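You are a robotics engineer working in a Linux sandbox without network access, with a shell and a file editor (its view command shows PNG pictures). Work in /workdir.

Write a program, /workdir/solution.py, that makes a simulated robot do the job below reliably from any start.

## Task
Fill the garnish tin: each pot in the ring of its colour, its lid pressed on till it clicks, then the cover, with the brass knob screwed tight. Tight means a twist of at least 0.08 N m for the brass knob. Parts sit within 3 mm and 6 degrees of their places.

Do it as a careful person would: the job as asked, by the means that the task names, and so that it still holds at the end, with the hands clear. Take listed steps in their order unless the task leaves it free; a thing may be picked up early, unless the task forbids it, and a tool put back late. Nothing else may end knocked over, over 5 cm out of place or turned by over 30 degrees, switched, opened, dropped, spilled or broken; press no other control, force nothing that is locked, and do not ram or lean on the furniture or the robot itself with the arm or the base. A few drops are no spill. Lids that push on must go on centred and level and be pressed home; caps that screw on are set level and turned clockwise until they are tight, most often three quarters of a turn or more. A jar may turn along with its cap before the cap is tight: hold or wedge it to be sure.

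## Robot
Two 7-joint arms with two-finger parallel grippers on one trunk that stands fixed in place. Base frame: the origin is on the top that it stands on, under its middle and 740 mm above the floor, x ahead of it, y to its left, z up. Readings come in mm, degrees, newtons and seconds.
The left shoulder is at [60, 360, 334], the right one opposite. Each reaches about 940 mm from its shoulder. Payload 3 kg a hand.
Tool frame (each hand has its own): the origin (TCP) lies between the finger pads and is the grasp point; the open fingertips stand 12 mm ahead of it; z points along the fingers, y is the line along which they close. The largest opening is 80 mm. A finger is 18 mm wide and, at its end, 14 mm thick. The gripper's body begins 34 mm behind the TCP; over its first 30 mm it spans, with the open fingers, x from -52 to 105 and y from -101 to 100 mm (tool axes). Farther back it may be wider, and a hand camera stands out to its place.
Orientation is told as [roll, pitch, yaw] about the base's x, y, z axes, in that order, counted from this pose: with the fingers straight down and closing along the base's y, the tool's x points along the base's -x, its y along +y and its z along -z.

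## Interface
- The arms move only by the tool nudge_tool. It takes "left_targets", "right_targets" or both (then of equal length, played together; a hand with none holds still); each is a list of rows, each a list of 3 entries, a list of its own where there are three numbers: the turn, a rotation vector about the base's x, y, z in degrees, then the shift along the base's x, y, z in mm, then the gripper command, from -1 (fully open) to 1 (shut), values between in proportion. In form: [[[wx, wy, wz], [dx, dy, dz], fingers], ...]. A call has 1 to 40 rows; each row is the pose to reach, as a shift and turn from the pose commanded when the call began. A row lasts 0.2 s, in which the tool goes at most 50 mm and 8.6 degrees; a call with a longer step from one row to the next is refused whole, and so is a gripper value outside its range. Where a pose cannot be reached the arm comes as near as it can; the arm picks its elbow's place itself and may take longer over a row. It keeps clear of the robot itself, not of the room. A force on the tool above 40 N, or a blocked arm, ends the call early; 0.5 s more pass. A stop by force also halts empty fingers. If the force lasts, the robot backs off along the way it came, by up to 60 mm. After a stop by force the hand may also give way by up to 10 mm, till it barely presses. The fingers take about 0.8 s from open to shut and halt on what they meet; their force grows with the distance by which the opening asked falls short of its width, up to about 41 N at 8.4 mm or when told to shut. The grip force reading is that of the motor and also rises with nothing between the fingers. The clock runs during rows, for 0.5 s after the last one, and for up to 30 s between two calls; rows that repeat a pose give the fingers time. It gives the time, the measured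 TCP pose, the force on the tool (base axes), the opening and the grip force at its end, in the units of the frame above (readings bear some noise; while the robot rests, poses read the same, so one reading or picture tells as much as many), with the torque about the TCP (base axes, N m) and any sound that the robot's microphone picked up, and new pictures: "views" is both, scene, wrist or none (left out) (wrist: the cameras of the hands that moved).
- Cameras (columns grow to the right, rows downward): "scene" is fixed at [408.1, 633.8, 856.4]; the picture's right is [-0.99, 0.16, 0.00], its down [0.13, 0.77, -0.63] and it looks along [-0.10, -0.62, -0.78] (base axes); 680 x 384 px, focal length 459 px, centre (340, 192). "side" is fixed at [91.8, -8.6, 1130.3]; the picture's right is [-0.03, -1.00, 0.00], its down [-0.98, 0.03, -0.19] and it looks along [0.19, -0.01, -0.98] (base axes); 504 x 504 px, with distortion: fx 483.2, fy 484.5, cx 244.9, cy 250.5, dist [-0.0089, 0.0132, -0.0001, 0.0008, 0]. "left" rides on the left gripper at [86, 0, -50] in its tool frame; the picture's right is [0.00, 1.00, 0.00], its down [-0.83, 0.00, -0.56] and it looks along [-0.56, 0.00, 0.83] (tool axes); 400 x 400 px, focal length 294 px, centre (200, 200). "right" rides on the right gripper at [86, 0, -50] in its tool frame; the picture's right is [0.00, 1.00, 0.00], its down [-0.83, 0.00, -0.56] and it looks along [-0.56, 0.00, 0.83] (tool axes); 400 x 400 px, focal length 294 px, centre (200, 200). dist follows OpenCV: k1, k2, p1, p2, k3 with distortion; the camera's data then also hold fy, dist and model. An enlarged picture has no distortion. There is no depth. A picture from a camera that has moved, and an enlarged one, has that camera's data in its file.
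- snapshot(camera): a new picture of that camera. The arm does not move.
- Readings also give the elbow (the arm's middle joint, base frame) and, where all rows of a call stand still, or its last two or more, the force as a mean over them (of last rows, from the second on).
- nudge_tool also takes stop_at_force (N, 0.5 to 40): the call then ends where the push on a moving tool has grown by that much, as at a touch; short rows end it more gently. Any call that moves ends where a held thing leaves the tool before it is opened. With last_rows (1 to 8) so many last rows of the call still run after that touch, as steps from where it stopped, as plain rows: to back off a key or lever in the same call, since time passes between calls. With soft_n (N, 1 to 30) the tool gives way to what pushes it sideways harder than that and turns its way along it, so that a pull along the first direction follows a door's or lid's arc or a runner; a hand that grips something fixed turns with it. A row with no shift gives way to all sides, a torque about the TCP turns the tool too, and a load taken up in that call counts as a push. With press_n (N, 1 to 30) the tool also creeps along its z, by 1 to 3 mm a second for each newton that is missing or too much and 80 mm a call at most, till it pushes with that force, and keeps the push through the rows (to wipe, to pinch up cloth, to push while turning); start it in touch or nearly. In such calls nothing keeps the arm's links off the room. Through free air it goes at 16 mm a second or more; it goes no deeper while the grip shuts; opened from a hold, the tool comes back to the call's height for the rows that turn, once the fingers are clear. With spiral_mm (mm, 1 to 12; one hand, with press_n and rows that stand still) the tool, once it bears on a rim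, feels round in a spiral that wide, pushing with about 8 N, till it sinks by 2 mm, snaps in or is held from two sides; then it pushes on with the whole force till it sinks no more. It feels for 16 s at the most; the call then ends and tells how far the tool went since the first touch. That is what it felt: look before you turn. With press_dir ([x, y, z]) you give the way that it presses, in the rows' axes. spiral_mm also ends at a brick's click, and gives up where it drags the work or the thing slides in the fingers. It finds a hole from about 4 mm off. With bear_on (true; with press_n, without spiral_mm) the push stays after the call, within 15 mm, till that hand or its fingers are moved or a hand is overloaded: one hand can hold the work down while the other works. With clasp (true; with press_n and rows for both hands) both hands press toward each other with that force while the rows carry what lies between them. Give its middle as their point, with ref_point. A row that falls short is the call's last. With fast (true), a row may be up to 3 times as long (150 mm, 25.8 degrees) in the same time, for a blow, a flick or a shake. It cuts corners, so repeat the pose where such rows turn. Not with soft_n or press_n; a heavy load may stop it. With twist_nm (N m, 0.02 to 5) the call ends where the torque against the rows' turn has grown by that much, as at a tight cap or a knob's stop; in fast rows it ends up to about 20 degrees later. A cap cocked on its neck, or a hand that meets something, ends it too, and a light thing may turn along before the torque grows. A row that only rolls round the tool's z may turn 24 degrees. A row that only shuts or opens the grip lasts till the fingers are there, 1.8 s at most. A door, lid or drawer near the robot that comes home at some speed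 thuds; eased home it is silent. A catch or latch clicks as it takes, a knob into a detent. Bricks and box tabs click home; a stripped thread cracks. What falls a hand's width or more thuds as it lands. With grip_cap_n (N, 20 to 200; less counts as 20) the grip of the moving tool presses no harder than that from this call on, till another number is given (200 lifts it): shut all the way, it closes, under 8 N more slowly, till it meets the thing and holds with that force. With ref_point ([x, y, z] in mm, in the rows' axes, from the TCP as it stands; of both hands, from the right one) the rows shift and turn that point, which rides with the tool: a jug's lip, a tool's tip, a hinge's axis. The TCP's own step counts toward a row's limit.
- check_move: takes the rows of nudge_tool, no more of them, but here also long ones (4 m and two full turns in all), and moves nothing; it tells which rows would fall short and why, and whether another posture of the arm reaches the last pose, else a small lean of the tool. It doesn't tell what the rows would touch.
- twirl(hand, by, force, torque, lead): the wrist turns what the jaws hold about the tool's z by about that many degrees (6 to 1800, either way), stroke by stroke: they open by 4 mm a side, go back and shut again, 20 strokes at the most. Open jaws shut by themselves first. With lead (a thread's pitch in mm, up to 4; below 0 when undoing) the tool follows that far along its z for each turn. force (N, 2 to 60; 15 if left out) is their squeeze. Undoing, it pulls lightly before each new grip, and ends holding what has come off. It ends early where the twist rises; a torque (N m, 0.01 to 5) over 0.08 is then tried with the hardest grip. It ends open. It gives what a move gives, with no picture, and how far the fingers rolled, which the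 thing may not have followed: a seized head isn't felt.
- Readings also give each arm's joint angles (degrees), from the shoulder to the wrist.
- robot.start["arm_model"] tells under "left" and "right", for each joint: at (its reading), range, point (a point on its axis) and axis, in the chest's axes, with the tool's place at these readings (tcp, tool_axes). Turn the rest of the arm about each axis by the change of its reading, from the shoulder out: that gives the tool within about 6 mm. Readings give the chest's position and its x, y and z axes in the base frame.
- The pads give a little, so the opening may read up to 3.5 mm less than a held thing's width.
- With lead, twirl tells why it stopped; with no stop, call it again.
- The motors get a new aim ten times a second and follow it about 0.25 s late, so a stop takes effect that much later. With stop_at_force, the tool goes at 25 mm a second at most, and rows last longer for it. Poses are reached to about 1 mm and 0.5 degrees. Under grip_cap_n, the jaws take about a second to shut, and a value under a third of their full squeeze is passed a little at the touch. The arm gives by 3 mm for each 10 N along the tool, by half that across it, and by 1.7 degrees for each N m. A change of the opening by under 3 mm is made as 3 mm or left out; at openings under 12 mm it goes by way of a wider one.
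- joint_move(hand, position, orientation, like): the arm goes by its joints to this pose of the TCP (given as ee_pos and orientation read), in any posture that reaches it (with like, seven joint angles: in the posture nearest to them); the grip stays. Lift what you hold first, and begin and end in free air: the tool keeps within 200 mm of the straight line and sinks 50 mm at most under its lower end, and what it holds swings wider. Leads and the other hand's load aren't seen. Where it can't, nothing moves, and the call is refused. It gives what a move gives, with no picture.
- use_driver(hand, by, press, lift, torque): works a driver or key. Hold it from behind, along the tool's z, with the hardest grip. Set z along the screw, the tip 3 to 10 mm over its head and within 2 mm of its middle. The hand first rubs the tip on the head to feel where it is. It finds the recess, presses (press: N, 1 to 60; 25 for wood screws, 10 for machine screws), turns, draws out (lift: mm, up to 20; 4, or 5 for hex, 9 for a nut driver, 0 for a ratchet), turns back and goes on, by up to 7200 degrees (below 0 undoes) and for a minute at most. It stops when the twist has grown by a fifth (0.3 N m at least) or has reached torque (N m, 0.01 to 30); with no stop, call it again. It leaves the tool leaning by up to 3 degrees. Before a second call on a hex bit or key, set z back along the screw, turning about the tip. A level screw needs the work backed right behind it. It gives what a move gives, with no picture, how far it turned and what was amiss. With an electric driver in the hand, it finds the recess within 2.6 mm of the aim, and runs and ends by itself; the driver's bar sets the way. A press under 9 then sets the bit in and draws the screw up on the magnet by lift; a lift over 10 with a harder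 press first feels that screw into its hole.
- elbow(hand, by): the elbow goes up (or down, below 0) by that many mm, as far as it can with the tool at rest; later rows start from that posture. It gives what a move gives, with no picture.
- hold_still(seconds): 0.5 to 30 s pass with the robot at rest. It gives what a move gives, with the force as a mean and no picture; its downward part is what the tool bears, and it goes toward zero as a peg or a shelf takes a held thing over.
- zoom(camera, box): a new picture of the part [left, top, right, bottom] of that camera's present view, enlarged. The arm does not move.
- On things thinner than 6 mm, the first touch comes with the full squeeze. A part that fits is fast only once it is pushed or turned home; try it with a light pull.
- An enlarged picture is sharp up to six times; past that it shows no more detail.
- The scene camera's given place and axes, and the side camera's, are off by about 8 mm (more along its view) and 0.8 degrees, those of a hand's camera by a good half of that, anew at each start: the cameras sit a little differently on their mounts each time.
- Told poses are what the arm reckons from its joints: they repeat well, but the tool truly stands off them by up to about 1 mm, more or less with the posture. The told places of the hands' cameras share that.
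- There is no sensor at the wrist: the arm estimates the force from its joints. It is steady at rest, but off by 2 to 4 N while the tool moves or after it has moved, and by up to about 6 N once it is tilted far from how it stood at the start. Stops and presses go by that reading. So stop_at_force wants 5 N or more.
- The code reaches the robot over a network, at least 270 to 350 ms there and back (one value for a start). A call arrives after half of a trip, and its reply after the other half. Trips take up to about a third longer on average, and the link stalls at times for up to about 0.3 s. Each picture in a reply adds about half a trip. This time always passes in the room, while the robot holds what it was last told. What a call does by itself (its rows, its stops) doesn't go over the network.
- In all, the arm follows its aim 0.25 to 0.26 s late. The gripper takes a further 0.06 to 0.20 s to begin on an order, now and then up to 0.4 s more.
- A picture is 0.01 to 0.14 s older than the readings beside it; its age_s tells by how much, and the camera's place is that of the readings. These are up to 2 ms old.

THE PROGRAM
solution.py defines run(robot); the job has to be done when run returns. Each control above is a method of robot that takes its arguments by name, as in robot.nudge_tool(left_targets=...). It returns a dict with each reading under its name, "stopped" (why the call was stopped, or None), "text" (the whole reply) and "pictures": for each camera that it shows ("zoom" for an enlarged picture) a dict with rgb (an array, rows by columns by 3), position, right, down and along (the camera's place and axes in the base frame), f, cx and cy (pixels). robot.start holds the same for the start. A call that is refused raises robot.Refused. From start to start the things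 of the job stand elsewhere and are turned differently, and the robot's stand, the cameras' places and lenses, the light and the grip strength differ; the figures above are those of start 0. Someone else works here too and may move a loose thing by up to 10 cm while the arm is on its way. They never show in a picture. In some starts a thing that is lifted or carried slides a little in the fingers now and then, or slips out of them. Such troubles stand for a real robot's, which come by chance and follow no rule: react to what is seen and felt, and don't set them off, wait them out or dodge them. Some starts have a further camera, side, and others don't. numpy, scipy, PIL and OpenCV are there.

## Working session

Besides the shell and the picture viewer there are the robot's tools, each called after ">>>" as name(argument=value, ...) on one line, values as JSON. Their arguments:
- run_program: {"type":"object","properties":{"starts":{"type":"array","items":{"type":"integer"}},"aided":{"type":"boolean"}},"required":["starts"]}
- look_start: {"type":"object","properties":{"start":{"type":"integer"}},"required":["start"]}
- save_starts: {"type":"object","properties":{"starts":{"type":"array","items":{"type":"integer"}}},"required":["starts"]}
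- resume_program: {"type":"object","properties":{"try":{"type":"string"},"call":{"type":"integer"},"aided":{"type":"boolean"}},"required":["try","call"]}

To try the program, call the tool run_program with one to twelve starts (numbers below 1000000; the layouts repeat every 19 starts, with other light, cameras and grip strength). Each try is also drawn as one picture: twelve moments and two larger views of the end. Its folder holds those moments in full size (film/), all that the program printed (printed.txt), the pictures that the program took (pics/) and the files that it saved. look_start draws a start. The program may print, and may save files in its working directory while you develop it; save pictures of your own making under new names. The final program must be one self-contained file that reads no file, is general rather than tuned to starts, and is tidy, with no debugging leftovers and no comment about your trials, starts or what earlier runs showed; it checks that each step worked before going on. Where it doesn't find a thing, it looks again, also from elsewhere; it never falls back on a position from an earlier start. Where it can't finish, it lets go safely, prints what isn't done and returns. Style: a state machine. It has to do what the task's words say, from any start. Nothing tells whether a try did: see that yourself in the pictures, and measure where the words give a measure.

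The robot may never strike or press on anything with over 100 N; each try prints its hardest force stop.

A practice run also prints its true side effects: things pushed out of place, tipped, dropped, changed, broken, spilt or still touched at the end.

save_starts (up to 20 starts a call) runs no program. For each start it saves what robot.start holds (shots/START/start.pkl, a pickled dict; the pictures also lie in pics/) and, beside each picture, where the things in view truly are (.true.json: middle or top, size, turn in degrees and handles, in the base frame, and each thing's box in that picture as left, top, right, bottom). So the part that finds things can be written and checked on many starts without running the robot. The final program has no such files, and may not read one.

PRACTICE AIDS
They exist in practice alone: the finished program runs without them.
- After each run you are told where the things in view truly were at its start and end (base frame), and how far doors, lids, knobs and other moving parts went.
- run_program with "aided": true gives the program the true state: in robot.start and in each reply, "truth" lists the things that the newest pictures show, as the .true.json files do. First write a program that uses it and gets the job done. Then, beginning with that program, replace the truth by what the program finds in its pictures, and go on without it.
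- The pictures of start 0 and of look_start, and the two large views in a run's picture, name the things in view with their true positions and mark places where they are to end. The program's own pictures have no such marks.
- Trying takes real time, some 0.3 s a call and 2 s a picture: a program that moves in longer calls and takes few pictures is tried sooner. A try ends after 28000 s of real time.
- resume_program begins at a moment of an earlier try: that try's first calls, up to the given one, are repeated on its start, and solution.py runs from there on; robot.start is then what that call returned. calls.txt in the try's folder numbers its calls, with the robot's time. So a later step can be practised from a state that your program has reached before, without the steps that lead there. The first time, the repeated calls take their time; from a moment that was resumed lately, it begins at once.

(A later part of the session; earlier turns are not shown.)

>>> run_program(starts=[61,62,63,64,65,66,67,68,69,70,71,72], aided=false)

```text
start 61: the program ran to its end; ended at 1404 s after 605 calls; force stops 0; side effects: none; picture: runs/025_start61/film.png
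truly, at the start (base frame, mm): garnish tin middle [413.0, -28.0, 30.0], turned -94.0 degrees; candied fruit pot middle [229.0, 62.0, 18.0], turned -13.0 degrees; pistachio pot middle [387.0, -468.0, 18.0], turned -35.0 degrees; coconut pot middle [451.0, -280.0, 18.0], turned -115.0 degrees; raisin pot middle [622.0, -332.0, 18.0], turned 156.0 degrees; cashew pot middle [438.0, -371.0, 18.0], turned 163.0 degrees; almond pot middle [251.0, -247.0, 18.0], turned 71.0 degrees; rose petal pot middle [394.0, -194.0, 18.0], turned -168.0 degrees; tin cover middle [403.0, 206.0, 18.0], turned -87.0 degrees; pot lid middle [40.0, 185.0, 10.0], turned -66.0 degrees; pot lid middle [211.0, 148.0, 10.0], turned 71.0 degrees; pot lid middle [119.0, 100.0, 10.0], turned 86.0 degrees; pot lid middle [141.0, -8.0, 10.0], turned 156.0 degrees; pot lid middle [200.0, -112.0, 10.0], turned -57.0 degrees; pot lid middle [67.0, -197.0, 10.0], turned -89.0 degrees; pot lid middle [150.0, -254.0, 10.0], turned 49.0 degrees
truly, at the end (base frame, mm): garnish tin middle [413.0, -26.0, 30.0], turned -94.0 degrees; candied fruit pot middle [413.0, -27.0, 22.0], turned -17.0 degrees; pistachio pot middle [408.0, -92.0, 22.0], turned -85.0 degrees; coconut pot middle [468.0, -63.0, 22.0], turned 82.0 degrees; raisin pot middle [473.0, 2.0, 22.0], turned 78.0 degrees; cashew pot middle [417.0, 40.0, 22.0], turned -43.0 degrees; almond pot middle [359.0, 11.0, 22.0], turned -21.0 degrees; rose petal pot middle [354.0, -54.0, 22.0], turned -82.0 degrees; tin cover middle [414.0, -25.0, 68.0], turned -111.0 degrees; pot lid middle [408.0, -92.0, 44.0], turned -146.0 degrees; pot lid middle [473.0, 2.0, 44.0], turned 20.0 degrees; pot lid middle [359.0, 11.0, 44.0], turned 35.0 degrees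; pot lid middle [354.0, -54.0, 44.0], turned 168.0 degrees; pot lid middle [413.0, -27.0, 44.0], turned -30.0 degrees; pot lid middle [417.0, 40.0, 44.0], turned -27.0 degrees; pot lid middle [468.0, -63.0, 44.0], turned 34.0 degrees
Trouble: the part slipped out of the fingers.
Trouble: the part slipped out of the fingers.
Trouble: the part slipped out of the fingers.
The tin is filled, covered and screwed tight.

start 62: the program ran to its end; ended at 1264 s after 550 calls; force stops 0; side effects: none; picture: runs/025_start62/film.png
truly, at the start (base frame, mm): garnish tin middle [411.0, -112.0, 30.0], turned -95.0 degrees; candied fruit pot middle [228.0, -117.0, 18.0], turned 161.0 degrees; pistachio pot middle [267.0, -371.0, 18.0], turned -76.0 degrees; coconut pot middle [314.0, -288.0, 18.0], turned -26.0 degrees; raisin pot middle [474.0, -366.0, 18.0], turned -36.0 degrees; cashew pot middle [448.0, -458.0, 18.0], turned 134.0 degrees; almond pot middle [224.0, -455.0, 18.0], turned -66.0 degrees; rose petal pot middle [585.0, -466.0, 18.0], turned -170.0 degrees; tin cover middle [348.0, 167.0, 18.0], turned 97.0 degrees; pot lid middle [116.0, 186.0, 10.0], turned 120.0 degrees; pot lid middle [172.0, 64.0, 10.0], turned -94.0 degrees; pot lid middle [235.0, -37.0, 10.0], turned 83.0 degrees; pot lid middle [101.0, -138.0, 10.0], turned 95.0 degrees; pot lid middle [134.0, -52.0, 10.0], turned -4.0 degrees; pot lid middle [215.0, -288.0, 10.0], turned 73.0 degrees; pot lid middle [338.0, -497.0, 10.0], turned 118.0 degrees
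truly, at the end (base frame, mm): garnish tin middle [411.0, -112.0, 30.0], turned -95.0 degrees; candied fruit pot middle [412.0, -112.0, 22.0], turned 155.0 degrees; pistachio pot middle [406.0, -177.0, 22.0], turned -65.0 degrees; coconut pot middle [465.0, -150.0, 22.0], turned 13.0 degrees; raisin pot middle [471.0, -83.0, 22.0], turned -128.0 degrees; cashew pot middle [416.0, -47.0, 22.0], turned -82.0 degrees; almond pot middle [356.0, -74.0, 22.0], turned -42.0 degrees; rose petal pot middle [352.0, -140.0, 22.0], turned -115.0 degrees; tin cover middle [412.0, -111.0, 68.0], turned 57.0 degrees; pot lid middle [471.0, -83.0, 44.0], turned 58.0 degrees; pot lid middle [356.0, -74.0, 44.0], turned -127.0 degrees; pot lid middle [412.0, -112.0, 44.0], turned 108.0 degrees; pot lid middle [416.0, -47.0, 44.0], turned 119.0 degrees; pot lid middle [406.0, -177.0, 44.0], turned 38.0 degrees; pot lid middle [352.0, -140.0, 44.0], turned 99.0 degrees; pot lid middle [465.0, -150.0, 44.0], turned -176.0 degrees
The tin is filled, covered and screwed tight.

start 63: the program ran to its end; ended at 1226 s after 526 calls; force stops 0; side effects: none; picture: runs/025_start63/film.png
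truly, at the start (base frame, mm): garnish tin middle [379.0, 61.0, 30.0], turned -91.0 degrees; candied fruit pot middle [266.0, -92.0, 18.0], turned -118.0 degrees; pistachio pot middle [570.0, -164.0, 18.0], turned -139.0 degrees; coconut pot middle [379.0, -109.0, 18.0], turned -15.0 degrees; raisin pot middle [460.0, -93.0, 18.0], turned -80.0 degrees; cashew pot middle [371.0, -200.0, 18.0], turned -79.0 degrees; almond pot middle [459.0, -246.0, 18.0], turned 39.0 degrees; rose petal pot middle [243.0, -332.0, 18.0], turned -155.0 degrees; tin cover middle [416.0, 368.0, 18.0], turned -89.0 degrees; pot lid middle [211.0, 225.0, 10.0], turned -166.0 degrees; pot lid middle [221.0, 318.0, 10.0], turned -100.0 degrees; pot lid middle [142.0, -37.0, 10.0], turned -114.0 degrees; pot lid middle [228.0, 141.0, 10.0], turned -166.0 degrees; pot lid middle [139.0, -125.0, 10.0], turned -89.0 degrees; pot lid middle [115.0, -212.0, 10.0], turned 21.0 degrees; pot lid middle [234.0, -198.0, 10.0], turned -58.0 degrees
truly, at the end (base frame, mm): garnish tin middle [379.0, 62.0, 30.0], turned -91.0 degrees; candied fruit pot middle [379.0, 63.0, 22.0], turned -161.0 degrees; pistachio pot middle [379.0, -4.0, 22.0], turned 71.0 degrees; coconut pot middle [437.0, 29.0, 22.0], turned -106.0 degrees; raisin pot middle [437.0, 95.0, 22.0], turned 159.0 degrees; cashew pot middle [381.0, 128.0, 22.0], turned -126.0 degrees; almond pot middle [323.0, 96.0, 22.0], turned 157.0 degrees; rose petal pot middle [322.0, 30.0, 22.0], turned 56.0 degrees; tin cover middle [379.0, 62.0, 68.0], turned -147.0 degrees; pot lid middle [379.0, 63.0, 44.0], turned 179.0 degrees; pot lid middle [437.0, 29.0, 44.0], turned -29.0 degrees; pot lid middle [322.0, 30.0, 44.0], turned -113.0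 degrees; pot lid middle [381.0, 128.0, 44.0], turned 134.0 degrees; pot lid middle [379.0, -4.0, 44.0], turned -45.0 degrees; pot lid middle [323.0, 96.0, 44.0], turned 94.0 degrees; pot lid middle [437.0, 95.0, 44.0], turned -27.0 degrees
The tin is filled, covered and screwed tight.

start 64: the program did not end by itself; ended at 338 s after 153 calls; force stops 0; side effects: gt pot3 is still touched; picture: runs/025_start64/film.png
truly, at the start (base frame, mm): garnish tin middle [382.0, -7.0, 30.0], turned -84.0 degrees; candied fruit pot middle [217.0, -336.0, 18.0], turned 169.0 degrees; pistachio pot middle [475.0, -351.0, 18.0], turned -97.0 degrees; coconut pot middle [335.0, -219.0, 18.0], turned 162.0 degrees; raisin pot middle [474.0, -250.0, 18.0], turned 62.0 degrees; cashew pot middle [567.0, -281.0, 18.0], turned 115.0 degrees; almond pot middle [233.0, -244.0, 18.0], turned -78.0 degrees; rose petal pot middle [289.0, -393.0, 18.0], turned -79.0 degrees; tin cover middle [346.0, 233.0, 18.0], turned 0.0 degrees; pot lid middle [177.0, 295.0, 10.0], turned 94.0 degrees; pot lid middle [189.0, 172.0, 10.0], turned -17.0 degrees; pot lid middle [210.0, 78.0, 10.0], turned 85.0 degrees; pot lid middle [133.0, -88.0, 10.0], turned 60.0 degrees; pot lid middle [1.0, -215.0, 10.0], turned -121.0 degrees; pot lid middle [154.0, -187.0, 10.0], turned -70.0 degrees; pot lid middle [385.0, -409.0, 10.0], turned -152.0 degrees
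truly, at the end (base frame, mm): garnish tin middle [382.0, -7.0, 30.0], turned -84.0 degrees; candied fruit pot middle [382.0, -7.0, 22.0], turned 101.0 degrees; pistachio pot middle [475.0, -351.0, 18.0], turned -97.0 degrees; coconut pot middle [443.0, -35.0, 22.0], turned -71.0 degrees; raisin pot middle [418.0, -162.0, 88.0], turned 25.0 degrees; cashew pot middle [567.0, -281.0, 18.0], turned 115.0 degrees; almond pot middle [233.0, -244.0, 18.0], turned -78.0 degrees; rose petal pot middle [289.0, -393.0, 18.0], turned -79.0 degrees; tin cover middle [346.0, 233.0, 18.0], turned 0.0 degrees; pot lid middle [177.0, 295.0, 10.0], turned 94.0 degrees; pot lid middle [189.0, 172.0, 10.0], turned -17.0 degrees; pot lid middle [210.0, 78.0, 10.0], turned 85.0 degrees; pot lid middle [133.0, -88.0, 10.0], turned 60.0 degrees; pot lid middle [1.0, -215.0, 10.0], turned -121.0 degrees; pot lid middle [154.0, -187.0, 10.0], turned -70.0 degrees; pot lid middle [385.0, -409.0, 10.0], turned -152.0 degrees
Trouble: the pot does not stand where it was.

start 65: the program ran to its end; ended at 1249 s after 545 calls; force stops 0; side effects: none; picture: runs/025_start65/film.png
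truly, at the start (base frame, mm): garnish tin middle [388.0, 63.0, 30.0], turned -169.0 degrees; candied fruit pot middle [410.0, -284.0, 18.0], turned 8.0 degrees; pistachio pot middle [270.0, -361.0, 18.0], turned 157.0 degrees; coconut pot middle [484.0, -130.0, 18.0], turned 129.0 degrees; raisin pot middle [584.0, -223.0, 18.0], turned -24.0 degrees; cashew pot middle [434.0, -391.0, 18.0], turned 102.0 degrees; almond pot middle [531.0, -321.0, 18.0], turned 159.0 degrees; rose petal pot middle [223.0, -232.0, 18.0], turned -81.0 degrees; tin cover middle [420.0, 329.0, 18.0], turned -92.0 degrees; pot lid middle [254.0, 397.0, 10.0], turned 159.0 degrees; pot lid middle [214.0, 10.0, 10.0], turned 129.0 degrees; pot lid middle [167.0, 190.0, 10.0], turned -92.0 degrees; pot lid middle [122.0, -75.0, 10.0], turned 73.0 degrees; pot lid middle [253.0, 297.0, 10.0], turned -33.0 degrees; pot lid middle [233.0, -112.0, 10.0], turned -11.0 degrees; pot lid middle [77.0, -194.0, 10.0], turned -135.0 degrees
truly, at the end (base frame, mm): garnish tin middle [394.0, 61.0, 30.0], turned -172.0 degrees; candied fruit pot middle [394.0, 61.0, 22.0], turned 19.0 degrees; pistachio pot middle [329.0, 52.0, 22.0], turned 30.0 degrees; coconut pot middle [370.0, 0.0, 22.0], turned 123.0 degrees; raisin pot middle [434.0, 9.0, 22.0], turned 179.0 degrees; cashew pot middle [458.0, 70.0, 22.0], turned 111.0 degrees; almond pot middle [418.0, 122.0, 22.0], turned -78.0 degrees; rose petal pot middle [353.0, 112.0, 22.0], turned 170.0 degrees; tin cover middle [394.0, 62.0, 68.0], turned -116.0 degrees; pot lid middle [434.0, 9.0, 44.0], turned 33.0 degrees; pot lid middle [329.0, 52.0, 44.0], turned 140.0 degrees; pot lid middle [418.0, 122.0, 44.0], turned -113.0 degrees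; pot lid middle [370.0, 0.0, 44.0], turned 112.0 degrees; pot lid middle [394.0, 61.0, 44.0], turned -56.0 degrees; pot lid middle [458.0, 70.0, 44.0], turned 27.0 degrees; pot lid middle [353.0, 112.0, 44.0], turned -96.0 degrees
Trouble: the pot does not stand where it was.
The tin is filled, covered and screwed tight.

start 66: the program ran to its end; ended at 1222 s after 540 calls; force stops 0; side effects: none; picture: runs/025_start66/film.png
truly, at the start (base frame, mm): garnish tin middle [392.0, -25.0, 30.0], turned -105.0 degrees; candied fruit pot middle [209.0, -337.0, 18.0], turned -49.0 degrees; pistachio pot middle [449.0, -368.0, 18.0], turned 21.0 degrees; coconut pot middle [647.0, -273.0, 18.0], turned -65.0 degrees; raisin pot middle [334.0, -347.0, 18.0], turned 125.0 degrees; cashew pot middle [486.0, -237.0, 18.0], turned -122.0 degrees; almond pot middle [401.0, -470.0, 18.0], turned 81.0 degrees; rose petal pot middle [340.0, -238.0, 18.0], turned -95.0 degrees; tin cover middle [389.0, 268.0, 18.0], turned -84.0 degrees; pot lid middle [85.0, 196.0, 10.0], turned 145.0 degrees; pot lid middle [207.0, 240.0, 10.0], turned -41.0 degrees; pot lid middle [210.0, 91.0, 10.0], turned 125.0 degrees; pot lid middle [110.0, 47.0, 10.0], turned -95.0 degrees; pot lid middle [229.0, -243.0, 10.0], turned 68.0 degrees; pot lid middle [156.0, -66.0, 10.0], turned 142.0 degrees; pot lid middle [95.0, -169.0, 10.0], turned -177.0 degrees
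truly, at the end (base frame, mm): garnish tin middle [394.0, -24.0, 30.0], turned -105.0 degrees; candied fruit pot middle [393.0, -24.0, 22.0], turned -154.0 degrees; pistachio pot middle [377.0, -88.0, 22.0], turned 8.0 degrees; coconut pot middle [440.0, -72.0, 22.0], turned -65.0 degrees; raisin pot middle [458.0, -7.0, 22.0], turned 154.0 degrees; cashew pot middle [411.0, 39.0, 22.0], turned -48.0 degrees; almond pot middle [347.0, 22.0, 22.0], turned 76.0 degrees; rose petal pot middle [329.0, -42.0, 22.0], turned 145.0 degrees; tin cover middle [394.0, -23.0, 68.0], turned -119.0 degrees; pot lid middle [377.0, -88.0, 44.0], turned 105.0 degrees; pot lid middle [458.0, -7.0, 44.0], turned -101.0 degrees; pot lid middle [347.0, 22.0, 44.0], turned 111.0 degrees; pot lid middle [440.0, -72.0, 44.0], turned -169.0 degrees; pot lid middle [393.0, -24.0, 44.0], turned 100.0 degrees; pot lid middle [329.0, -42.0, 44.0], turned -159.0 degrees; pot lid middle [411.0, 39.0, 44.0], turned -147.0 degrees
The tin is filled, covered and screwed tight.

start 67: the program ran to its end; ended at 1237 s after 544 calls; force stops 0; side effects: none; picture: runs/025_start67/film.png
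truly, at the start (base frame, mm): garnish tin middle [408.0, -33.0, 30.0], turned -94.0 degrees; candied fruit pot middle [536.0, -395.0, 18.0], turned 142.0 degrees; pistachio pot middle [226.0, -351.0, 18.0], turned 50.0 degrees; coconut pot middle [467.0, -213.0, 18.0], turned -101.0 degrees; raisin pot middle [278.0, -196.0, 18.0], turned -9.0 degrees; cashew pot middle [468.0, -296.0, 18.0], turned 147.0 degrees; almond pot middle [360.0, -310.0, 18.0], turned -107.0 degrees; rose petal pot middle [115.0, -231.0, 18.0], turned -166.0 degrees; tin cover middle [405.0, 264.0, 18.0], turned -177.0 degrees; pot lid middle [173.0, 63.0, 10.0], turned 71.0 degrees; pot lid middle [245.0, 162.0, 10.0], turned 80.0 degrees; pot lid middle [86.0, 170.0, 10.0], turned -138.0 degrees; pot lid middle [101.0, -145.0, 10.0], turned 137.0 degrees; pot lid middle [162.0, -27.0, 10.0], turned 178.0 degrees; pot lid middle [219.0, -108.0, 10.0], turned 78.0 degrees; pot lid middle [193.0, -202.0, 10.0], turned 87.0 degrees
truly, at the end (base frame, mm): garnish tin middle [411.0, -31.0, 30.0], turned -95.0 degrees; candied fruit pot middle [411.0, -30.0, 22.0], turned 77.0 degrees; pistachio pot middle [404.0, -96.0, 22.0], turned 0.0 degrees; coconut pot middle [464.0, -69.0, 22.0], turned 87.0 degrees; raisin pot middle [471.0, -3.0, 22.0], turned 17.0 degrees; cashew pot middle [415.0, 35.0, 22.0], turned -145.0 degrees; almond pot middle [357.0, 7.0, 22.0], turned 37.0 degrees; rose petal pot middle [350.0, -59.0, 22.0], turned -141.0 degrees; tin cover middle [411.0, -30.0, 68.0], turned 135.0 degrees; pot lid middle [415.0, 35.0, 44.0], turned 95.0 degrees; pot lid middle [411.0, -30.0, 44.0], turned 58.0 degrees; pot lid middle [350.0, -59.0, 44.0], turned -171.0 degrees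; pot lid middle [404.0, -96.0, 44.0], turned 132.0 degrees; pot lid middle [464.0, -69.0, 44.0], turned -145.0 degrees; pot lid middle [357.0, 7.0, 44.0], turned 70.0 degrees; pot lid middle [471.0, -3.0, 44.0], turned 83.0 degrees
Trouble: the pot does not stand where it was.
The tin is filled, covered and screwed tight.

start 68: the program ran to its end; ended at 1219 s after 522 calls; force stops 0; side effects: none; picture: runs/025_start68/film.png
truly, at the start (base frame, mm): garnish tin middle [411.0, -39.0, 30.0], turned -83.0 degrees; candied fruit pot middle [648.0, -286.0, 18.0], turned 165.0 degrees; pistachio pot middle [392.0, -332.0, 18.0], turned -77.0 degrees; coconut pot middle [395.0, -234.0, 18.0], turned 17.0 degrees; raisin pot middle [511.0, -293.0, 18.0], turned -54.0 degrees; cashew pot middle [372.0, -445.0, 18.0], turned 75.0 degrees; almond pot middle [485.0, -197.0, 18.0], turned -74.0 degrees; rose petal pot middle [303.0, -213.0, 18.0], turned -165.0 degrees; tin cover middle [363.0, 258.0, 18.0], turned -84.0 degrees; pot lid middle [183.0, 249.0, 10.0], turned 44.0 degrees; pot lid middle [125.0, 148.0, 10.0], turned 39.0 degrees; pot lid middle [220.0, 75.0, 10.0], turned 87.0 degrees; pot lid middle [230.0, -103.0, 10.0], turned 92.0 degrees; pot lid middle [104.0, -81.0, 10.0], turned -61.0 degrees; pot lid middle [186.0, -229.0, 10.0], turned 64.0 degrees; pot lid middle [264.0, -371.0, 10.0], turned 125.0 degrees
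truly, at the end (base frame, mm): garnish tin middle [415.0, -40.0, 30.0], turned -80.0 degrees; candied fruit pot middle [416.0, -41.0, 22.0], turned 118.0 degrees; pistachio pot middle [427.0, -104.0, 22.0], turned -127.0 degrees; coconut pot middle [478.0, -63.0, 22.0], turned -47.0 degrees; raisin pot middle [467.0, 3.0, 22.0], turned -75.0 degrees; cashew pot middle [405.0, 26.0, 22.0], turned 70.0 degrees; almond pot middle [354.0, -16.0, 22.0], turned -64.0 degrees; rose petal pot middle [365.0, -82.0, 22.0], turned 131.0 degrees; tin cover middle [416.0, -39.0, 68.0], turned -127.0 degrees; pot lid middle [427.0, -104.0, 44.0], turned -21.0 degrees; pot lid middle [354.0, -16.0, 44.0], turned -26.0 degrees; pot lid middle [467.0, 3.0, 44.0], turned 97.0 degrees; pot lid middle [405.0, 26.0, 44.0], turned 162.0 degrees; pot lid middle [365.0, -82.0, 44.0], turned 41.0 degrees; pot lid middle [416.0, -41.0, 44.0], turned 95.0 degrees; pot lid middle [478.0, -63.0, 44.0], turned -178.0 degrees
The tin is filled, covered and screwed tight.

start 69: the program ran to its end; ended at 1512 s after 650 calls; force stops 0; side effects: none; picture: runs/025_start69/film.png
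truly, at the start (base frame, mm): garnish tin middle [338.0, 87.0, 30.0], turned -83.0 degrees; candied fruit pot middle [307.0, -88.0, 18.0], turned -178.0 degrees; pistachio pot middle [378.0, -66.0, 18.0], turned 92.0 degrees; coconut pot middle [161.0, 74.0, 18.0], turned -71.0 degrees; raisin pot middle [502.0, -180.0, 18.0], turned 45.0 degrees; cashew pot middle [268.0, -374.0, 18.0], turned 0.0 degrees; almond pot middle [304.0, -274.0, 18.0], turned -163.0 degrees; rose petal pot middle [261.0, -176.0, 18.0], turned 87.0 degrees; tin cover middle [416.0, 372.0, 18.0], turned -88.0 degrees; pot lid middle [234.0, 330.0, 10.0], turned -13.0 degrees; pot lid middle [190.0, 247.0, 10.0], turned -92.0 degrees; pot lid middle [192.0, 473.0, 10.0], turned -59.0 degrees; pot lid middle [120.0, -1.0, 10.0], turned 3.0 degrees; pot lid middle [101.0, 217.0, 10.0], turned 158.0 degrees; pot lid middle [235.0, -78.0, 10.0], turned 2.0 degrees; pot lid middle [84.0, -193.0, 10.0], turned -61.0 degrees
truly, at the end (base frame, mm): garnish tin middle [340.0, 88.0, 30.0], turned -83.0 degrees; candied fruit pot middle [339.0, 88.0, 22.0], turned 129.0 degrees; pistachio pot middle [348.0, 22.0, 22.0], turned -126.0 degrees; coconut pot middle [401.0, 63.0, 22.0], turned -94.0 degrees; raisin pot middle [393.0, 127.0, 22.0], turned 30.0 degrees; cashew pot middle [332.0, 155.0, 22.0], turned -39.0 degrees; almond pot middle [279.0, 114.0, 22.0], turned -5.0 degrees; rose petal pot middle [288.0, 47.0, 22.0], turned -58.0 degrees; tin cover middle [341.0, 88.0, 68.0], turned -101.0 degrees; pot lid middle [332.0, 155.0, 44.0], turned 112.0 degrees; pot lid middle [279.0, 114.0, 44.0], turned -53.0 degrees; pot lid middle [348.0, 22.0, 44.0], turned -153.0 degrees; pot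 lid middle [288.0, 47.0, 44.0], turned -137.0 degrees; pot lid middle [401.0, 63.0, 44.0], turned -166.0 degrees; pot lid middle [339.0, 88.0, 44.0], turned 25.0 degrees; pot lid middle [393.0, 127.0, 44.0], turned -54.0 degrees
Trouble: the part slipped out of the fingers.
Trouble: the part slipped out of the fingers.
The tin is filled, covered and screwed tight.

start 70: the program ran to its end; ended at 1264 s after 545 calls; force stops 0; side effects: none; picture: runs/025_start70/film.png
truly, at the start (base frame, mm): garnish tin middle [366.0, 55.0, 30.0], turned -90.0 degrees; candied fruit pot middle [587.0, -335.0, 18.0], turned -55.0 degrees; pistachio pot middle [199.0, -92.0, 18.0], turned -113.0 degrees; coconut pot middle [371.0, -94.0, 18.0], turned -69.0 degrees; raisin pot middle [636.0, -195.0, 18.0], turned -131.0 degrees; cashew pot middle [366.0, -176.0, 18.0], turned 163.0 degrees; almond pot middle [350.0, -356.0, 18.0], turned -30.0 degrees; rose petal pot middle [458.0, -121.0, 18.0], turned 109.0 degrees; tin cover middle [391.0, 359.0, 18.0], turned 3.0 degrees; pot lid middle [212.0, 331.0, 10.0], turned -170.0 degrees; pot lid middle [236.0, 224.0, 10.0], turned 90.0 degrees; pot lid middle [72.0, 210.0, 10.0], turned 135.0 degrees; pot lid middle [187.0, 92.0, 10.0], turned -41.0 degrees; pot lid middle [74.0, -77.0, 10.0], turned -107.0 degrees; pot lid middle [216.0, -186.0, 10.0], turned -75.0 degrees; pot lid middle [238.0, -308.0, 10.0], turned 122.0 degrees
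truly, at the end (base frame, mm): garnish tin middle [365.0, 56.0, 30.0], turned -90.0 degrees; candied fruit pot middle [364.0, 56.0, 22.0], turned -102.0 degrees; pistachio pot middle [365.0, -10.0, 22.0], turned 7.0 degrees; coconut pot middle [422.0, 23.0, 22.0], turned -158.0 degrees; raisin pot middle [422.0, 89.0, 22.0], turned 154.0 degrees; cashew pot middle [366.0, 122.0, 22.0], turned 58.0 degrees; almond pot middle [308.0, 90.0, 22.0], turned -60.0 degrees; rose petal pot middle [308.0, 24.0, 22.0], turned 153.0 degrees; tin cover middle [365.0, 57.0, 68.0], turned -71.0 degrees; pot lid middle [308.0, 24.0, 44.0], turned -4.0 degrees; pot lid middle [364.0, 56.0, 44.0], turned 59.0 degrees; pot lid middle [422.0, 23.0, 44.0], turned -104.0 degrees; pot lid middle [366.0, 122.0, 44.0], turned -99.0 degrees; pot lid middle [365.0, -10.0, 44.0], turned -15.0 degrees; pot lid middle [422.0, 89.0, 44.0], turned -45.0 degrees; pot lid middle [308.0, 90.0, 44.0], turned 106.0 degrees
The tin is filled, covered and screwed tight.

start 71: the program ran to its end; ended at 1355 s after 595 calls; force stops 1, the hardest at 40 N; side effects: none; picture: runs/025_start71/film.png
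truly, at the start (base frame, mm): garnish tin middle [408.0, -16.0, 30.0], turned -97.0 degrees; candied fruit pot middle [95.0, -28.0, 18.0], turned 1.0 degrees; pistachio pot middle [282.0, -372.0, 18.0], turned 150.0 degrees; coconut pot middle [372.0, -196.0, 18.0], turned 102.0 degrees; raisin pot middle [538.0, -276.0, 18.0], turned -103.0 degrees; cashew pot middle [383.0, -341.0, 18.0], turned -55.0 degrees; almond pot middle [559.0, -380.0, 18.0], turned -97.0 degrees; rose petal pot middle [402.0, -443.0, 18.0], turned -31.0 degrees; tin cover middle [342.0, 270.0, 18.0], turned -87.0 degrees; pot lid middle [56.0, 96.0, 10.0], turned 84.0 degrees; pot lid middle [208.0, 79.0, 10.0], turned -33.0 degrees; pot lid middle [147.0, 261.0, 10.0], turned 64.0 degrees; pot lid middle [234.0, -50.0, 10.0], turned 98.0 degrees; pot lid middle [150.0, -155.0, 10.0], turned -14.0 degrees; pot lid middle [248.0, -178.0, 10.0], turned 80.0 degrees; pot lid middle [234.0, -274.0, 10.0], turned -123.0 degrees
truly, at the end (base frame, mm): garnish tin middle [395.0, 52.0, 30.0], turned -97.0 degrees; candied fruit pot middle [396.0, 52.0, 22.0], turned 144.0 degrees; pistachio pot middle [387.0, -14.0, 22.0], turned -172.0 degrees; coconut pot middle [448.0, 11.0, 22.0], turned -54.0 degrees; raisin pot middle [456.0, 78.0, 22.0], turned -156.0 degrees; cashew pot middle [405.0, 117.0, 22.0], turned 89.0 degrees; almond pot middle [343.0, 92.0, 22.0], turned -120.0 degrees; rose petal pot middle [334.0, 27.0, 22.0], turned 51.0 degrees; tin cover middle [396.0, 53.0, 68.0], turned -122.0 degrees; pot lid middle [387.0, -14.0, 44.0], turned 43.0 degrees; pot lid middle [396.0, 52.0, 44.0], turned -42.0 degrees; pot lid middle [448.0, 11.0, 44.0], turned 116.0 degrees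; pot lid middle [405.0, 117.0, 44.0], turned 154.0 degrees; pot lid middle [334.0, 27.0, 44.0], turned 21.0 degrees; pot lid middle [343.0, 92.0, 44.0], turned 70.0 degrees; pot lid middle [456.0, 78.0, 44.0], turned -115.0 degrees
Trouble: the tin is not where it was.
The tin is filled, covered and screwed tight.

start 72: the program ran to its end; ended at 1380 s after 611 calls; force stops 0; side effects: none; picture: runs/025_start72/film.png
truly, at the start (base frame, mm): garnish tin middle [384.0, 93.0, 30.0], turned -94.0 degrees; candied fruit pot middle [350.0, -95.0, 18.0], turned -83.0 degrees; pistachio pot middle [233.0, -317.0, 18.0], turned -80.0 degrees; coconut pot middle [246.0, -188.0, 18.0], turned -122.0 degrees; raisin pot middle [466.0, -155.0, 18.0], turned 94.0 degrees; cashew pot middle [541.0, -240.0, 18.0], turned 149.0 degrees; almond pot middle [324.0, -174.0, 18.0], turned 172.0 degrees; rose petal pot middle [429.0, -332.0, 18.0], turned -23.0 degrees; tin cover middle [380.0, 322.0, 18.0], turned -90.0 degrees; pot lid middle [219.0, 385.0, 10.0], turned 77.0 degrees; pot lid middle [124.0, 55.0, 10.0], turned 68.0 degrees; pot lid middle [219.0, 273.0, 10.0], turned -71.0 degrees; pot lid middle [50.0, 213.0, 10.0], turned 116.0 degrees; pot lid middle [223.0, 93.0, 10.0], turned 56.0 degrees; pot lid middle [158.0, -75.0, 10.0], turned 12.0 degrees; pot lid middle [45.0, -187.0, 10.0], turned -60.0 degrees
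truly, at the end (base frame, mm): garnish tin middle [386.0, 94.0, 30.0], turned -94.0 degrees; candied fruit pot middle [387.0, 94.0, 22.0], turned -72.0 degrees; pistachio pot middle [382.0, 28.0, 22.0], turned -69.0 degrees; coconut pot middle [440.0, 56.0, 22.0], turned -115.0 degrees; raisin pot middle [445.0, 123.0, 22.0], turned 15.0 degrees; cashew pot middle [390.0, 159.0, 22.0], turned 70.0 degrees; almond pot middle [332.0, 131.0, 22.0], turned 139.0 degrees; rose petal pot middle [326.0, 64.0, 22.0], turned 3.0 degrees; tin cover middle [387.0, 94.0, 68.0], turned -105.0 degrees; pot lid middle [440.0, 56.0, 44.0], turned -45.0 degrees; pot lid middle [390.0, 159.0, 44.0], turned 126.0 degrees; pot lid middle [332.0, 131.0, 44.0], turned -40.0 degrees; pot lid middle [382.0, 28.0, 44.0], turned 62.0 degrees; pot lid middle [387.0, 94.0, 44.0], turned 55.0 degrees; pot lid middle [445.0, 123.0, 44.0], turned 68.0 degrees; pot lid middle [326.0, 64.0, 44.0], turned 88.0 degrees
Trouble: the part slipped out of the fingers.
Trouble: the part slipped out of the fingers.
Trouble: the part slipped out of the fingers.
The tin is filled, covered and screwed tight.
```

```bash
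cd /workdir; tail -25 runs/025_start64/log.txt | cut -c1-260; cat runs/025_start64/printed.txt; tail -5 runs/025_start64/calls.txt | cut -c1-300; ls -la runs/025_start64
```

```text
    140 joint r  t305 [ 405.2 -363.4  129.3   92.7    0.1] F [-1.  3. -2.] Mz 0.03 op 80.1 q [ -2  -9   2 166   0  23 -94]  
    141 view 42 
    142 joint r  t310 [ 400.9 -272.9  129.7  -87.4   -0.1] F [-2.  2. -1.] Mz -0.08 op 80.1 q [-28 -11  48 164  20  24  88]  
    143 view 43 
      grain 0.0
      grain 0.86
      seeker pot 6 views at [ 403. -318.] 15.0 -> foot [ 403.6 -318.2   -2. ] axis [-0.    0.02  1.  ] lean 1 fit 0.38 19s
CHOOSE [395s]
  plan purple pot right grip [ 404. -318.   30.  120.    0.] hover [ 404. -318.] to [436.  31.  34.  36.   0.]  ring 1
APPROACH [395s]
    144 nudge r  t319 [ 400.8 -273.   129.7  -87.3   -0.1] F [-2.  3. -1.] Mz -0.05 op 63.9 q [-28 -11  48 164  20  24  88]  
    145 joint r  t325 [ 403.8 -317.7  109.9  119.9   -0.1] F [ 1.  2. -0.] Mz -0.02 op 63.9 q [  -5   -4   12  166    3   19 -115]  
    146 view 44 
      locate pot [ 403.57 -317.85] 0.0 14.0 -> [ 403.41 -317.55] 0.56
      grain 0.65
    147 check every row is in reach
GRASP [407s]
    148 nudge r  t328 [ 403.3 -317.6   62.3  119.9   -0.1] F [-2.  3. -1.] Mz -0.22 op 63.9 q [  -5    7   10  164   -8    8 -107]  
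    149 view 45 
      locate pot [ 403.41 -317.55] 0.0 8.0 -> [ 403.35 -317.44] 0.56
      grain 0.46
    150 nudge r  t330 [ 403.  -317.5   62.8  120.4   -0.1] F [-1.  3. -2.] Mz 0.03 op 63.9 q [  -5    7   10  165   -8    9 -108]  
    151 nudge r {'stop_at_force': 8} t332 [ 403.6 -317.6   30.   119.9    0.3] F [-1.  3. -0.] Mz 0.04 op 63.9 q [   2   15    1  163  -14    2 -102]  
    152 nudge r {'grip_cap_n': 200} t334 [ 403.6 -317.2   29.9  119.9    0.6] F [-2.  3.  1.] Mz 0.11 op 47.4 q [   4   15    0  163  -15    2 -101]  
CARRY [417s]
Trouble: the pot does not stand where it was.
149 328.0 s snapshot
150 329.6 s nudge_tool
151 332.0 s nudge_tool
152 334.0 s nudge_tool
153 338.1 s nudge_tool
total 1800
drwxr-xr-x  4 agent agent    4096 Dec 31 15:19 .
drwxr-xr-x 97 agent agent    4096 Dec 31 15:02 ..
-rw-r--r--  1 agent agent    3265 Jan  1  1970 calls.txt
drwxr-xr-x  2 agent agent    4096 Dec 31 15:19 film
-rw-r--r--  1 agent agent 1504246 Jan  1  1970 film.png
-rw-r--r--  1 agent agent   17455 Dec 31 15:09 log.txt
drwxr-xr-x  2 agent agent    4096 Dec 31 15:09 pics
-rw-r--r--  1 agent agent      46 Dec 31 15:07 printed.txt
-rw-r--r--  1 agent agent  100726 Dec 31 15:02 solution.py
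-rw-r--r--  1 agent agent  180394 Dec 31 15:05 world65.pkl
```

```bash
cd /workdir; for s in 61 69 71 72; do echo "== $s"; grep -n -E "TROUBLE|seeker|SURVEY|SEARCH|RECOVER|left the tool|above 40|force" runs/025_start$s/log.txt | grep -v "stop_at_force" | cut -c1-230; done; tail -qn1 runs/025_start*/log.txt
```

```text
== 61
1:SURVEY [0s]
239:    151 nudge l  t313 [ 260.8 -223.6   78.2 -142.5   -0.2] F [ 1.  1. -1.] Mz 0.08 op 0.0 q [ 63  33   8 112  -8  34 -66]  ['stopped in row 6 (left hand): the held thing left the tool']
240:TROUBLE the part slipped out of the fingers
241:RECOVER [993s]
243:SEARCH [995s]
259:      seeker pot 4 views at [ 261. -224.] 140.0 -> foot [ 236.1 -239.5   -0.6] axis [ 0.08 -0.01  1.  ] lean 4 fit 0.28 3s
268:      seeker pot 6 views at [ 238. -240.] 15.0 -> foot [ 237.4 -239.7   -0.6] axis [0.04 0.   1.  ] lean 2 fit 0.31 4s
326:    202 nudge r  t427 [ 611.7 -332.5   77.3   44.5    0. ] F [-1.  0. -1.] Mz 0.09 op 5.9 q [  1  25   2 126  -2  28 -40]  ['stopped in row 5 (right hand): the held thing left the tool']
327:TROUBLE the part slipped out of the fingers
328:RECOVER [1122s]
330:SEARCH [1124s]
345:      seeker pot 3 views at [ 612. -333.] 140.0 -> foot [ 615.5 -325.4   -2.7] axis [ 0.01 -0.02  1.  ] lean 1 fit 0.34 2s
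355:      seeker pot 4 views at [ 616. -326.] 15.0 -> foot [ 615.  -325.2   -1.9] axis [ 0.02 -0.02  1.  ] lean 2 fit 0.35 3s
758:    460 nudge r  t1012 [ 304.9 -323.4   73.8   18.9   53.7] F [-4.  2. -2.] Mz 0.25 op 0.0 q [ 50  21 -35 146   6  70 -13]  ['stopped in row 3 (right hand): the held thing left the tool']
759:TROUBLE the part slipped out of the fingers
760:RECOVER [1852s]
762:SEARCH [1854s]
771:      seeker lid 3 views at [ 305. -323.] 140.0 -> foot [ 280.1 -312.2   -0.5] axis [-0.01 -0.02  1.  ] lean 1 fit 0.28 3s
779:      seeker lid 4 views at [ 280. -312.] 15.0 -> foot [ 280.2 -312.4   -1. ] axis [-0.01  0.    1.  ] lean 1 fit 0.29 4s
== 69
1:SURVEY [0s]
250:    161 nudge r  t340 [471.5 -94.5  77.6 139.8  -0.2] F [1. 1. 1.] Mz -0.18 op 0.0 q [  39   19   -6  139    5   23 -111]  ['stopped in row 10 (right hand): the held thing left the tool']
251:TROUBLE the part slipped out of the fingers
252:RECOVER [1033s]
254:SEARCH [1035s]
267:      seeker pot 4 views at [472. -94.] 140.0 -> foot [ 399.8 -108.4   24.3] axis [ 0.96 -0.26 -0.  ] lean 90 fit 0.39 3s
275:      seeker pot 6 views at [ 417. -113.] 15.0 -> foot [ 436.  -117.9   24. ] axis [-0.97  0.26 -0.  ] lean 90 fit 0.39 3s
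295:SEARCH [1120s]
308:      seeker pot 4 views at [ 420. -109.] 140.0 -> foot [ 420.8 -118.9   -2. ] axis [ 0.   -0.01  1.  ] lean 0 fit 0.35 3s
316:      seeker pot 6 views at [ 421. -119.] 15.0 -> foot [ 419.6 -119.    -1.5] axis [ 0.04 -0.    1.  ] lean 2 fit 0.37 3s
798:    483 nudge r  t1070 [143.8 148.   73.3  -5.7  43.9] F [-1.  1.  1.] Mz 0.01 op 0.0 q [ 14  47  54 126   6  40  64]  ['stopped in row 10 (right hand): the held thing left the tool']
799:TROUBLE the part slipped out of the fingers
800:RECOVER [1936s]
802:SEARCH [1937s]
814:      seeker lid 4 views at [144. 148.] 140.0 -> foot [143.3 167.1  -0.6] axis [ 0.01 -0.01  1.  ] lean 1 fit 0.32 4s
822:      seeker lid 6 views at [143. 167.] 15.0 -> foot [143.2 167.   -0.9] axis [-0.02 -0.02  1.  ] lean 2 fit 0.33 5s
== 71
1:SURVEY [0s]
122:TROUBLE the tin is not where it was
123:RECOVER [334s]
131:SURVEY [351s]
== 72
1:SURVEY [0s]
253:    160 nudge l  t342 [ 271.3 -159.1   78.7 -175.6   -0.3] F [ 1. -0.  1.] Mz -0.05 op 16.3 q [  71   26   -3  125    3   29 -110]  ['stopped in row 7 (left hand): the held thing left the tool']
254:TROUBLE the part slipped out of the fingers
255:RECOVER [1040s]
257:SEARCH [1041s]
272:      seeker pot 4 views at [ 271. -159.] 140.0 -> foot [ 260.5 -135.7    0.7] axis [ 0.03 -0.01  1.  ] lean 2 fit 0.45 3s
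280:      seeker pot 6 views at [ 261. -136.] 15.0 -> foot [ 261.  -135.7    0.7] axis [ 0.02 -0.01  1.  ] lean 1 fit 0.49 5s
403:    246 nudge l  t530 [ 312.9 -242.    77.1   -3.1    0.3] F [-0.  0.  1.] Mz 0.14 op 0.0 q [ 64  38   4 103  -3  39  66]  ['stopped in row 4 (left hand): the held thing left the tool']
404:TROUBLE the part slipped out of the fingers
405:RECOVER [1277s]
407:SEARCH [1278s]
421:      seeker pot 4 views at [ 313. -242.] 140.0 -> foot [ 311.8 -248.5   -3.2] axis [-0.02 -0.03  1.  ] lean 2 fit 0.28 3s
430:      seeker pot 6 views at [ 312. -249.] 15.0 -> foot [ 311.  -250.4   -1.9] axis [0.01 0.03 1.  ] lean 2 fit 0.29 4s
603:    364 nudge r  t798 [210.7 225.6  72.4 124.6 -12.2] F [ 2.  2. -0.] Mz 0.15 op 0.0 q [ 56  32  18 120   2  22 -55]  ['stopped in row 8 (right hand): the held thing left the tool']
604:TROUBLE the part slipped out of the fingers
605:RECOVER [1599s]
607:SEARCH [1600s]
617:      seeker lid 2 views at [210. 225.] 140.0 -> foot [203.7 228.4  -1. ] axis [0.01 0.   1.  ] lean 0 fit 0.24 3s
624:      seeker lid 4 views at [204. 228.] 15.0 -> foot [203.7 228.4  -0.7] axis [0.01 0.   1.  ] lean 0 fit 0.30 4s
END 2551
END 2447
END 2317
CARRY [417s]
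END 2413
END 2392
END 2400
END 2358
END 2687
END 2443
END 2543
END 2547
```

```bash
cd /workdir; grep -n -B1 -A1 -E "F \[ *-?[0-9.]+ +-?[0-9.]+ +(3[3-9]|4[0-9])\.|over|limit|exceed" runs/025_start71/log.txt | grep -v plan | cut -c1-300 | head -20; grep -n "stopped" runs/025_start71/log.txt | grep -v -E "TOUCH|TWIST" | cut -c1-330
```

```text
71-TAKE_STOCK [102s]
72:['red', 'purple', 'yellow', 'blue', 'pink', 'green', 'white'] tin[409. -17.] cover[342. 269.] yellowpot[ 384. -342.] bluepot[ 561. -381.] pinkpot[ 402. -444.] redpot[ 96. -30.] purplepot[ 541. -277.] greenpot[ 283. -374.] whitepot[ 373. -197.] knob[ 443. -267.] lid[234. -50.] lid[ 151. -156.] lid
73-CHOOSE [232s]
75-APPROACH [257s]
--
98-CHOOSE [308s]
100-APPROACH [311s]
--
174-TAKE_STOCK [1013s]
175:['red', 'purple', 'yellow', 'blue', 'pink', 'green', 'white'] tin[395.  50.] cover[343. 269.] yellowpot[ 385. -342.] bluepot[ 561. -380.] pinkpot[ 402. -445.] whitepot[ 373. -197.] purplepot[ 540. -278.] redpot[ 463. -179.] greenpot[ 283. -373.] knob[ 443. -266.] lid[54. 95.] lid[ 151. -155.] li
176-CHOOSE [1026s]
178-APPROACH [1028s]
--
205-    156 nudge r {'stop_at_force': 8} t365 [393.9  51.7  41.5  82.3  -0.1] F [ 0.  3. -0.] Mz 0.01 op 47.2 q [ 43  28   7 130  -8  22 -26]  
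206:    157 nudge r {'stop_at_force': 6} t367 [393.9  52.3  34.3  82.6   0. ] F [-0.  1.  0.] Mz 0.13 op 47.2 q [ 44  30   6 130  -9  21 -25]  ['stops so far: 1, the hardest at 40 N', 'stopped in row 6 (right hand): the force on the tool passed its limit at 40 N (the readings are from after the stop
207-CHECK [1094s]
--
214-CHOOSE [1099s]
216-APPROACH [1100s]
--
206:    157 nudge r {'stop_at_force': 6} t367 [393.9  52.3  34.3  82.6   0. ] F [-0.  1.  0.] Mz 0.13 op 47.2 q [ 44  30   6 130  -9  21 -25]  ['stops so far: 1, the hardest at 40 N', 'stopped in row 6 (right hand): the force on the tool passed its limit at 40 N (the readings are from after the stop)']
```

```bash
cd /workdir; grep -h -o -E "heard[^']*" runs/025_start*/log.txt | sed -E 's/[0-9.]+/N/g' | sort | uniq -c; for s in 61 62 63 65 66 67 68 69 70 71 72; do echo -n "$s clicks $(grep -c -E "heard[^']*(snap|click)" runs/025_start$s/log.txt) twist: "; grep TWIST runs/025_start$s/log.txt | sed -E 's/.* t[0-9]+ \[([^]]*)\].*Mz ([-0-9.]+).*/\1 Mz \2/' | awk '{printf "z %s yaw %s Mz %s | ", $3,$4,$7}'; grep -A12 CHECK_KNOB runs/025_start$s/log.txt | grep "locate knob" | sed -E 's/.*-> //' ; done; python3 - <<'E'
import cv2,glob,numpy as np
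ims=[]
for s in (61,62,63,65,66,67,68,69,70,71,72):
    f=sorted(glob.glob(f'/workdir/runs/025_start{s}/pics/*.png'))
    f=[x for x in f if 'left' in x or 'right' in x]
    im=cv2.resize(cv2.imread(f[-1]),(300,300)); cv2.putText(im,str(s),(4,18),0,.6,(0,255,255),2); ims.append(im)
ims.append(ims[0]*0)
cv2.imwrite('/workdir/view/a.png',np.vstack([np.hstack(ims[i:i+4]) for i in (0,4,8)]))
E
```

```text
     77 heard: snap
61 clicks 7 twist: z 92.3 yaw 219.7 Mz 0.14 | z 92.3 yaw 213.1 Mz 0.17 | [412.46 -25.27] 0.46
62 clicks 7 twist: z 94.4 yaw -34.7 Mz 0.16 | z 94.1 yaw 175.6 Mz -0.1 | [ 411.2  -111.95] 0.41
63 clicks 7 twist: z 96.3 yaw 13.5 Mz 0.03 | z 92.7 yaw 108.5 Mz -0.02 | z 91.6 yaw 26.1 Mz -0.18 | [379.16  62.49] 0.36
65 clicks 7 twist: z 91.3 yaw -23.5 Mz 0.14 | z 91. yaw 236. Mz 0.14 | [394.44  61.22] 0.4
66 clicks 7 twist: z 91.2 yaw 224.1 Mz -0.02 | z 88.8 yaw -15.9 Mz 0.12 | z 88. yaw 236.9 Mz 0.02 | [393.85 -23.73] 0.42
67 clicks 7 twist: z 93.8 yaw 226.2 Mz 0.12 | z 93.1 yaw 216.8 Mz -0.08 | [411.19 -29.98] 0.43
68 clicks 7 twist: z 94.4 yaw 216.3 Mz 0.23 | z 94.2 yaw 218.1 Mz 0.15 | [416.41 -39.54] 0.43
69 clicks 7 twist: z 100. yaw -12.1 Mz -0.21 | z 97.7 yaw 180.3 Mz -0.11 | z 93.5 yaw 124.1 Mz 0.06 | z 93. yaw 152.8 Mz -0.1 | [341.5   89.17] 0.37
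70 clicks 7 twist: z 90.9 yaw 240.6 Mz -0.03 | z 91.1 yaw 233.2 Mz 0.08 | [364.89  56.72] 0.42
71 clicks 7 twist: z 93.4 yaw 197.4 Mz 0.17 | z 92.5 yaw 225.7 Mz 0.14 | [396.65  52.9 ] 0.43
72 clicks 7 twist: z 93.3 yaw 212.8 Mz 0.23 | z 93.3 yaw 226.8 Mz 0.29 | [387.13  92.94] 0.38
```

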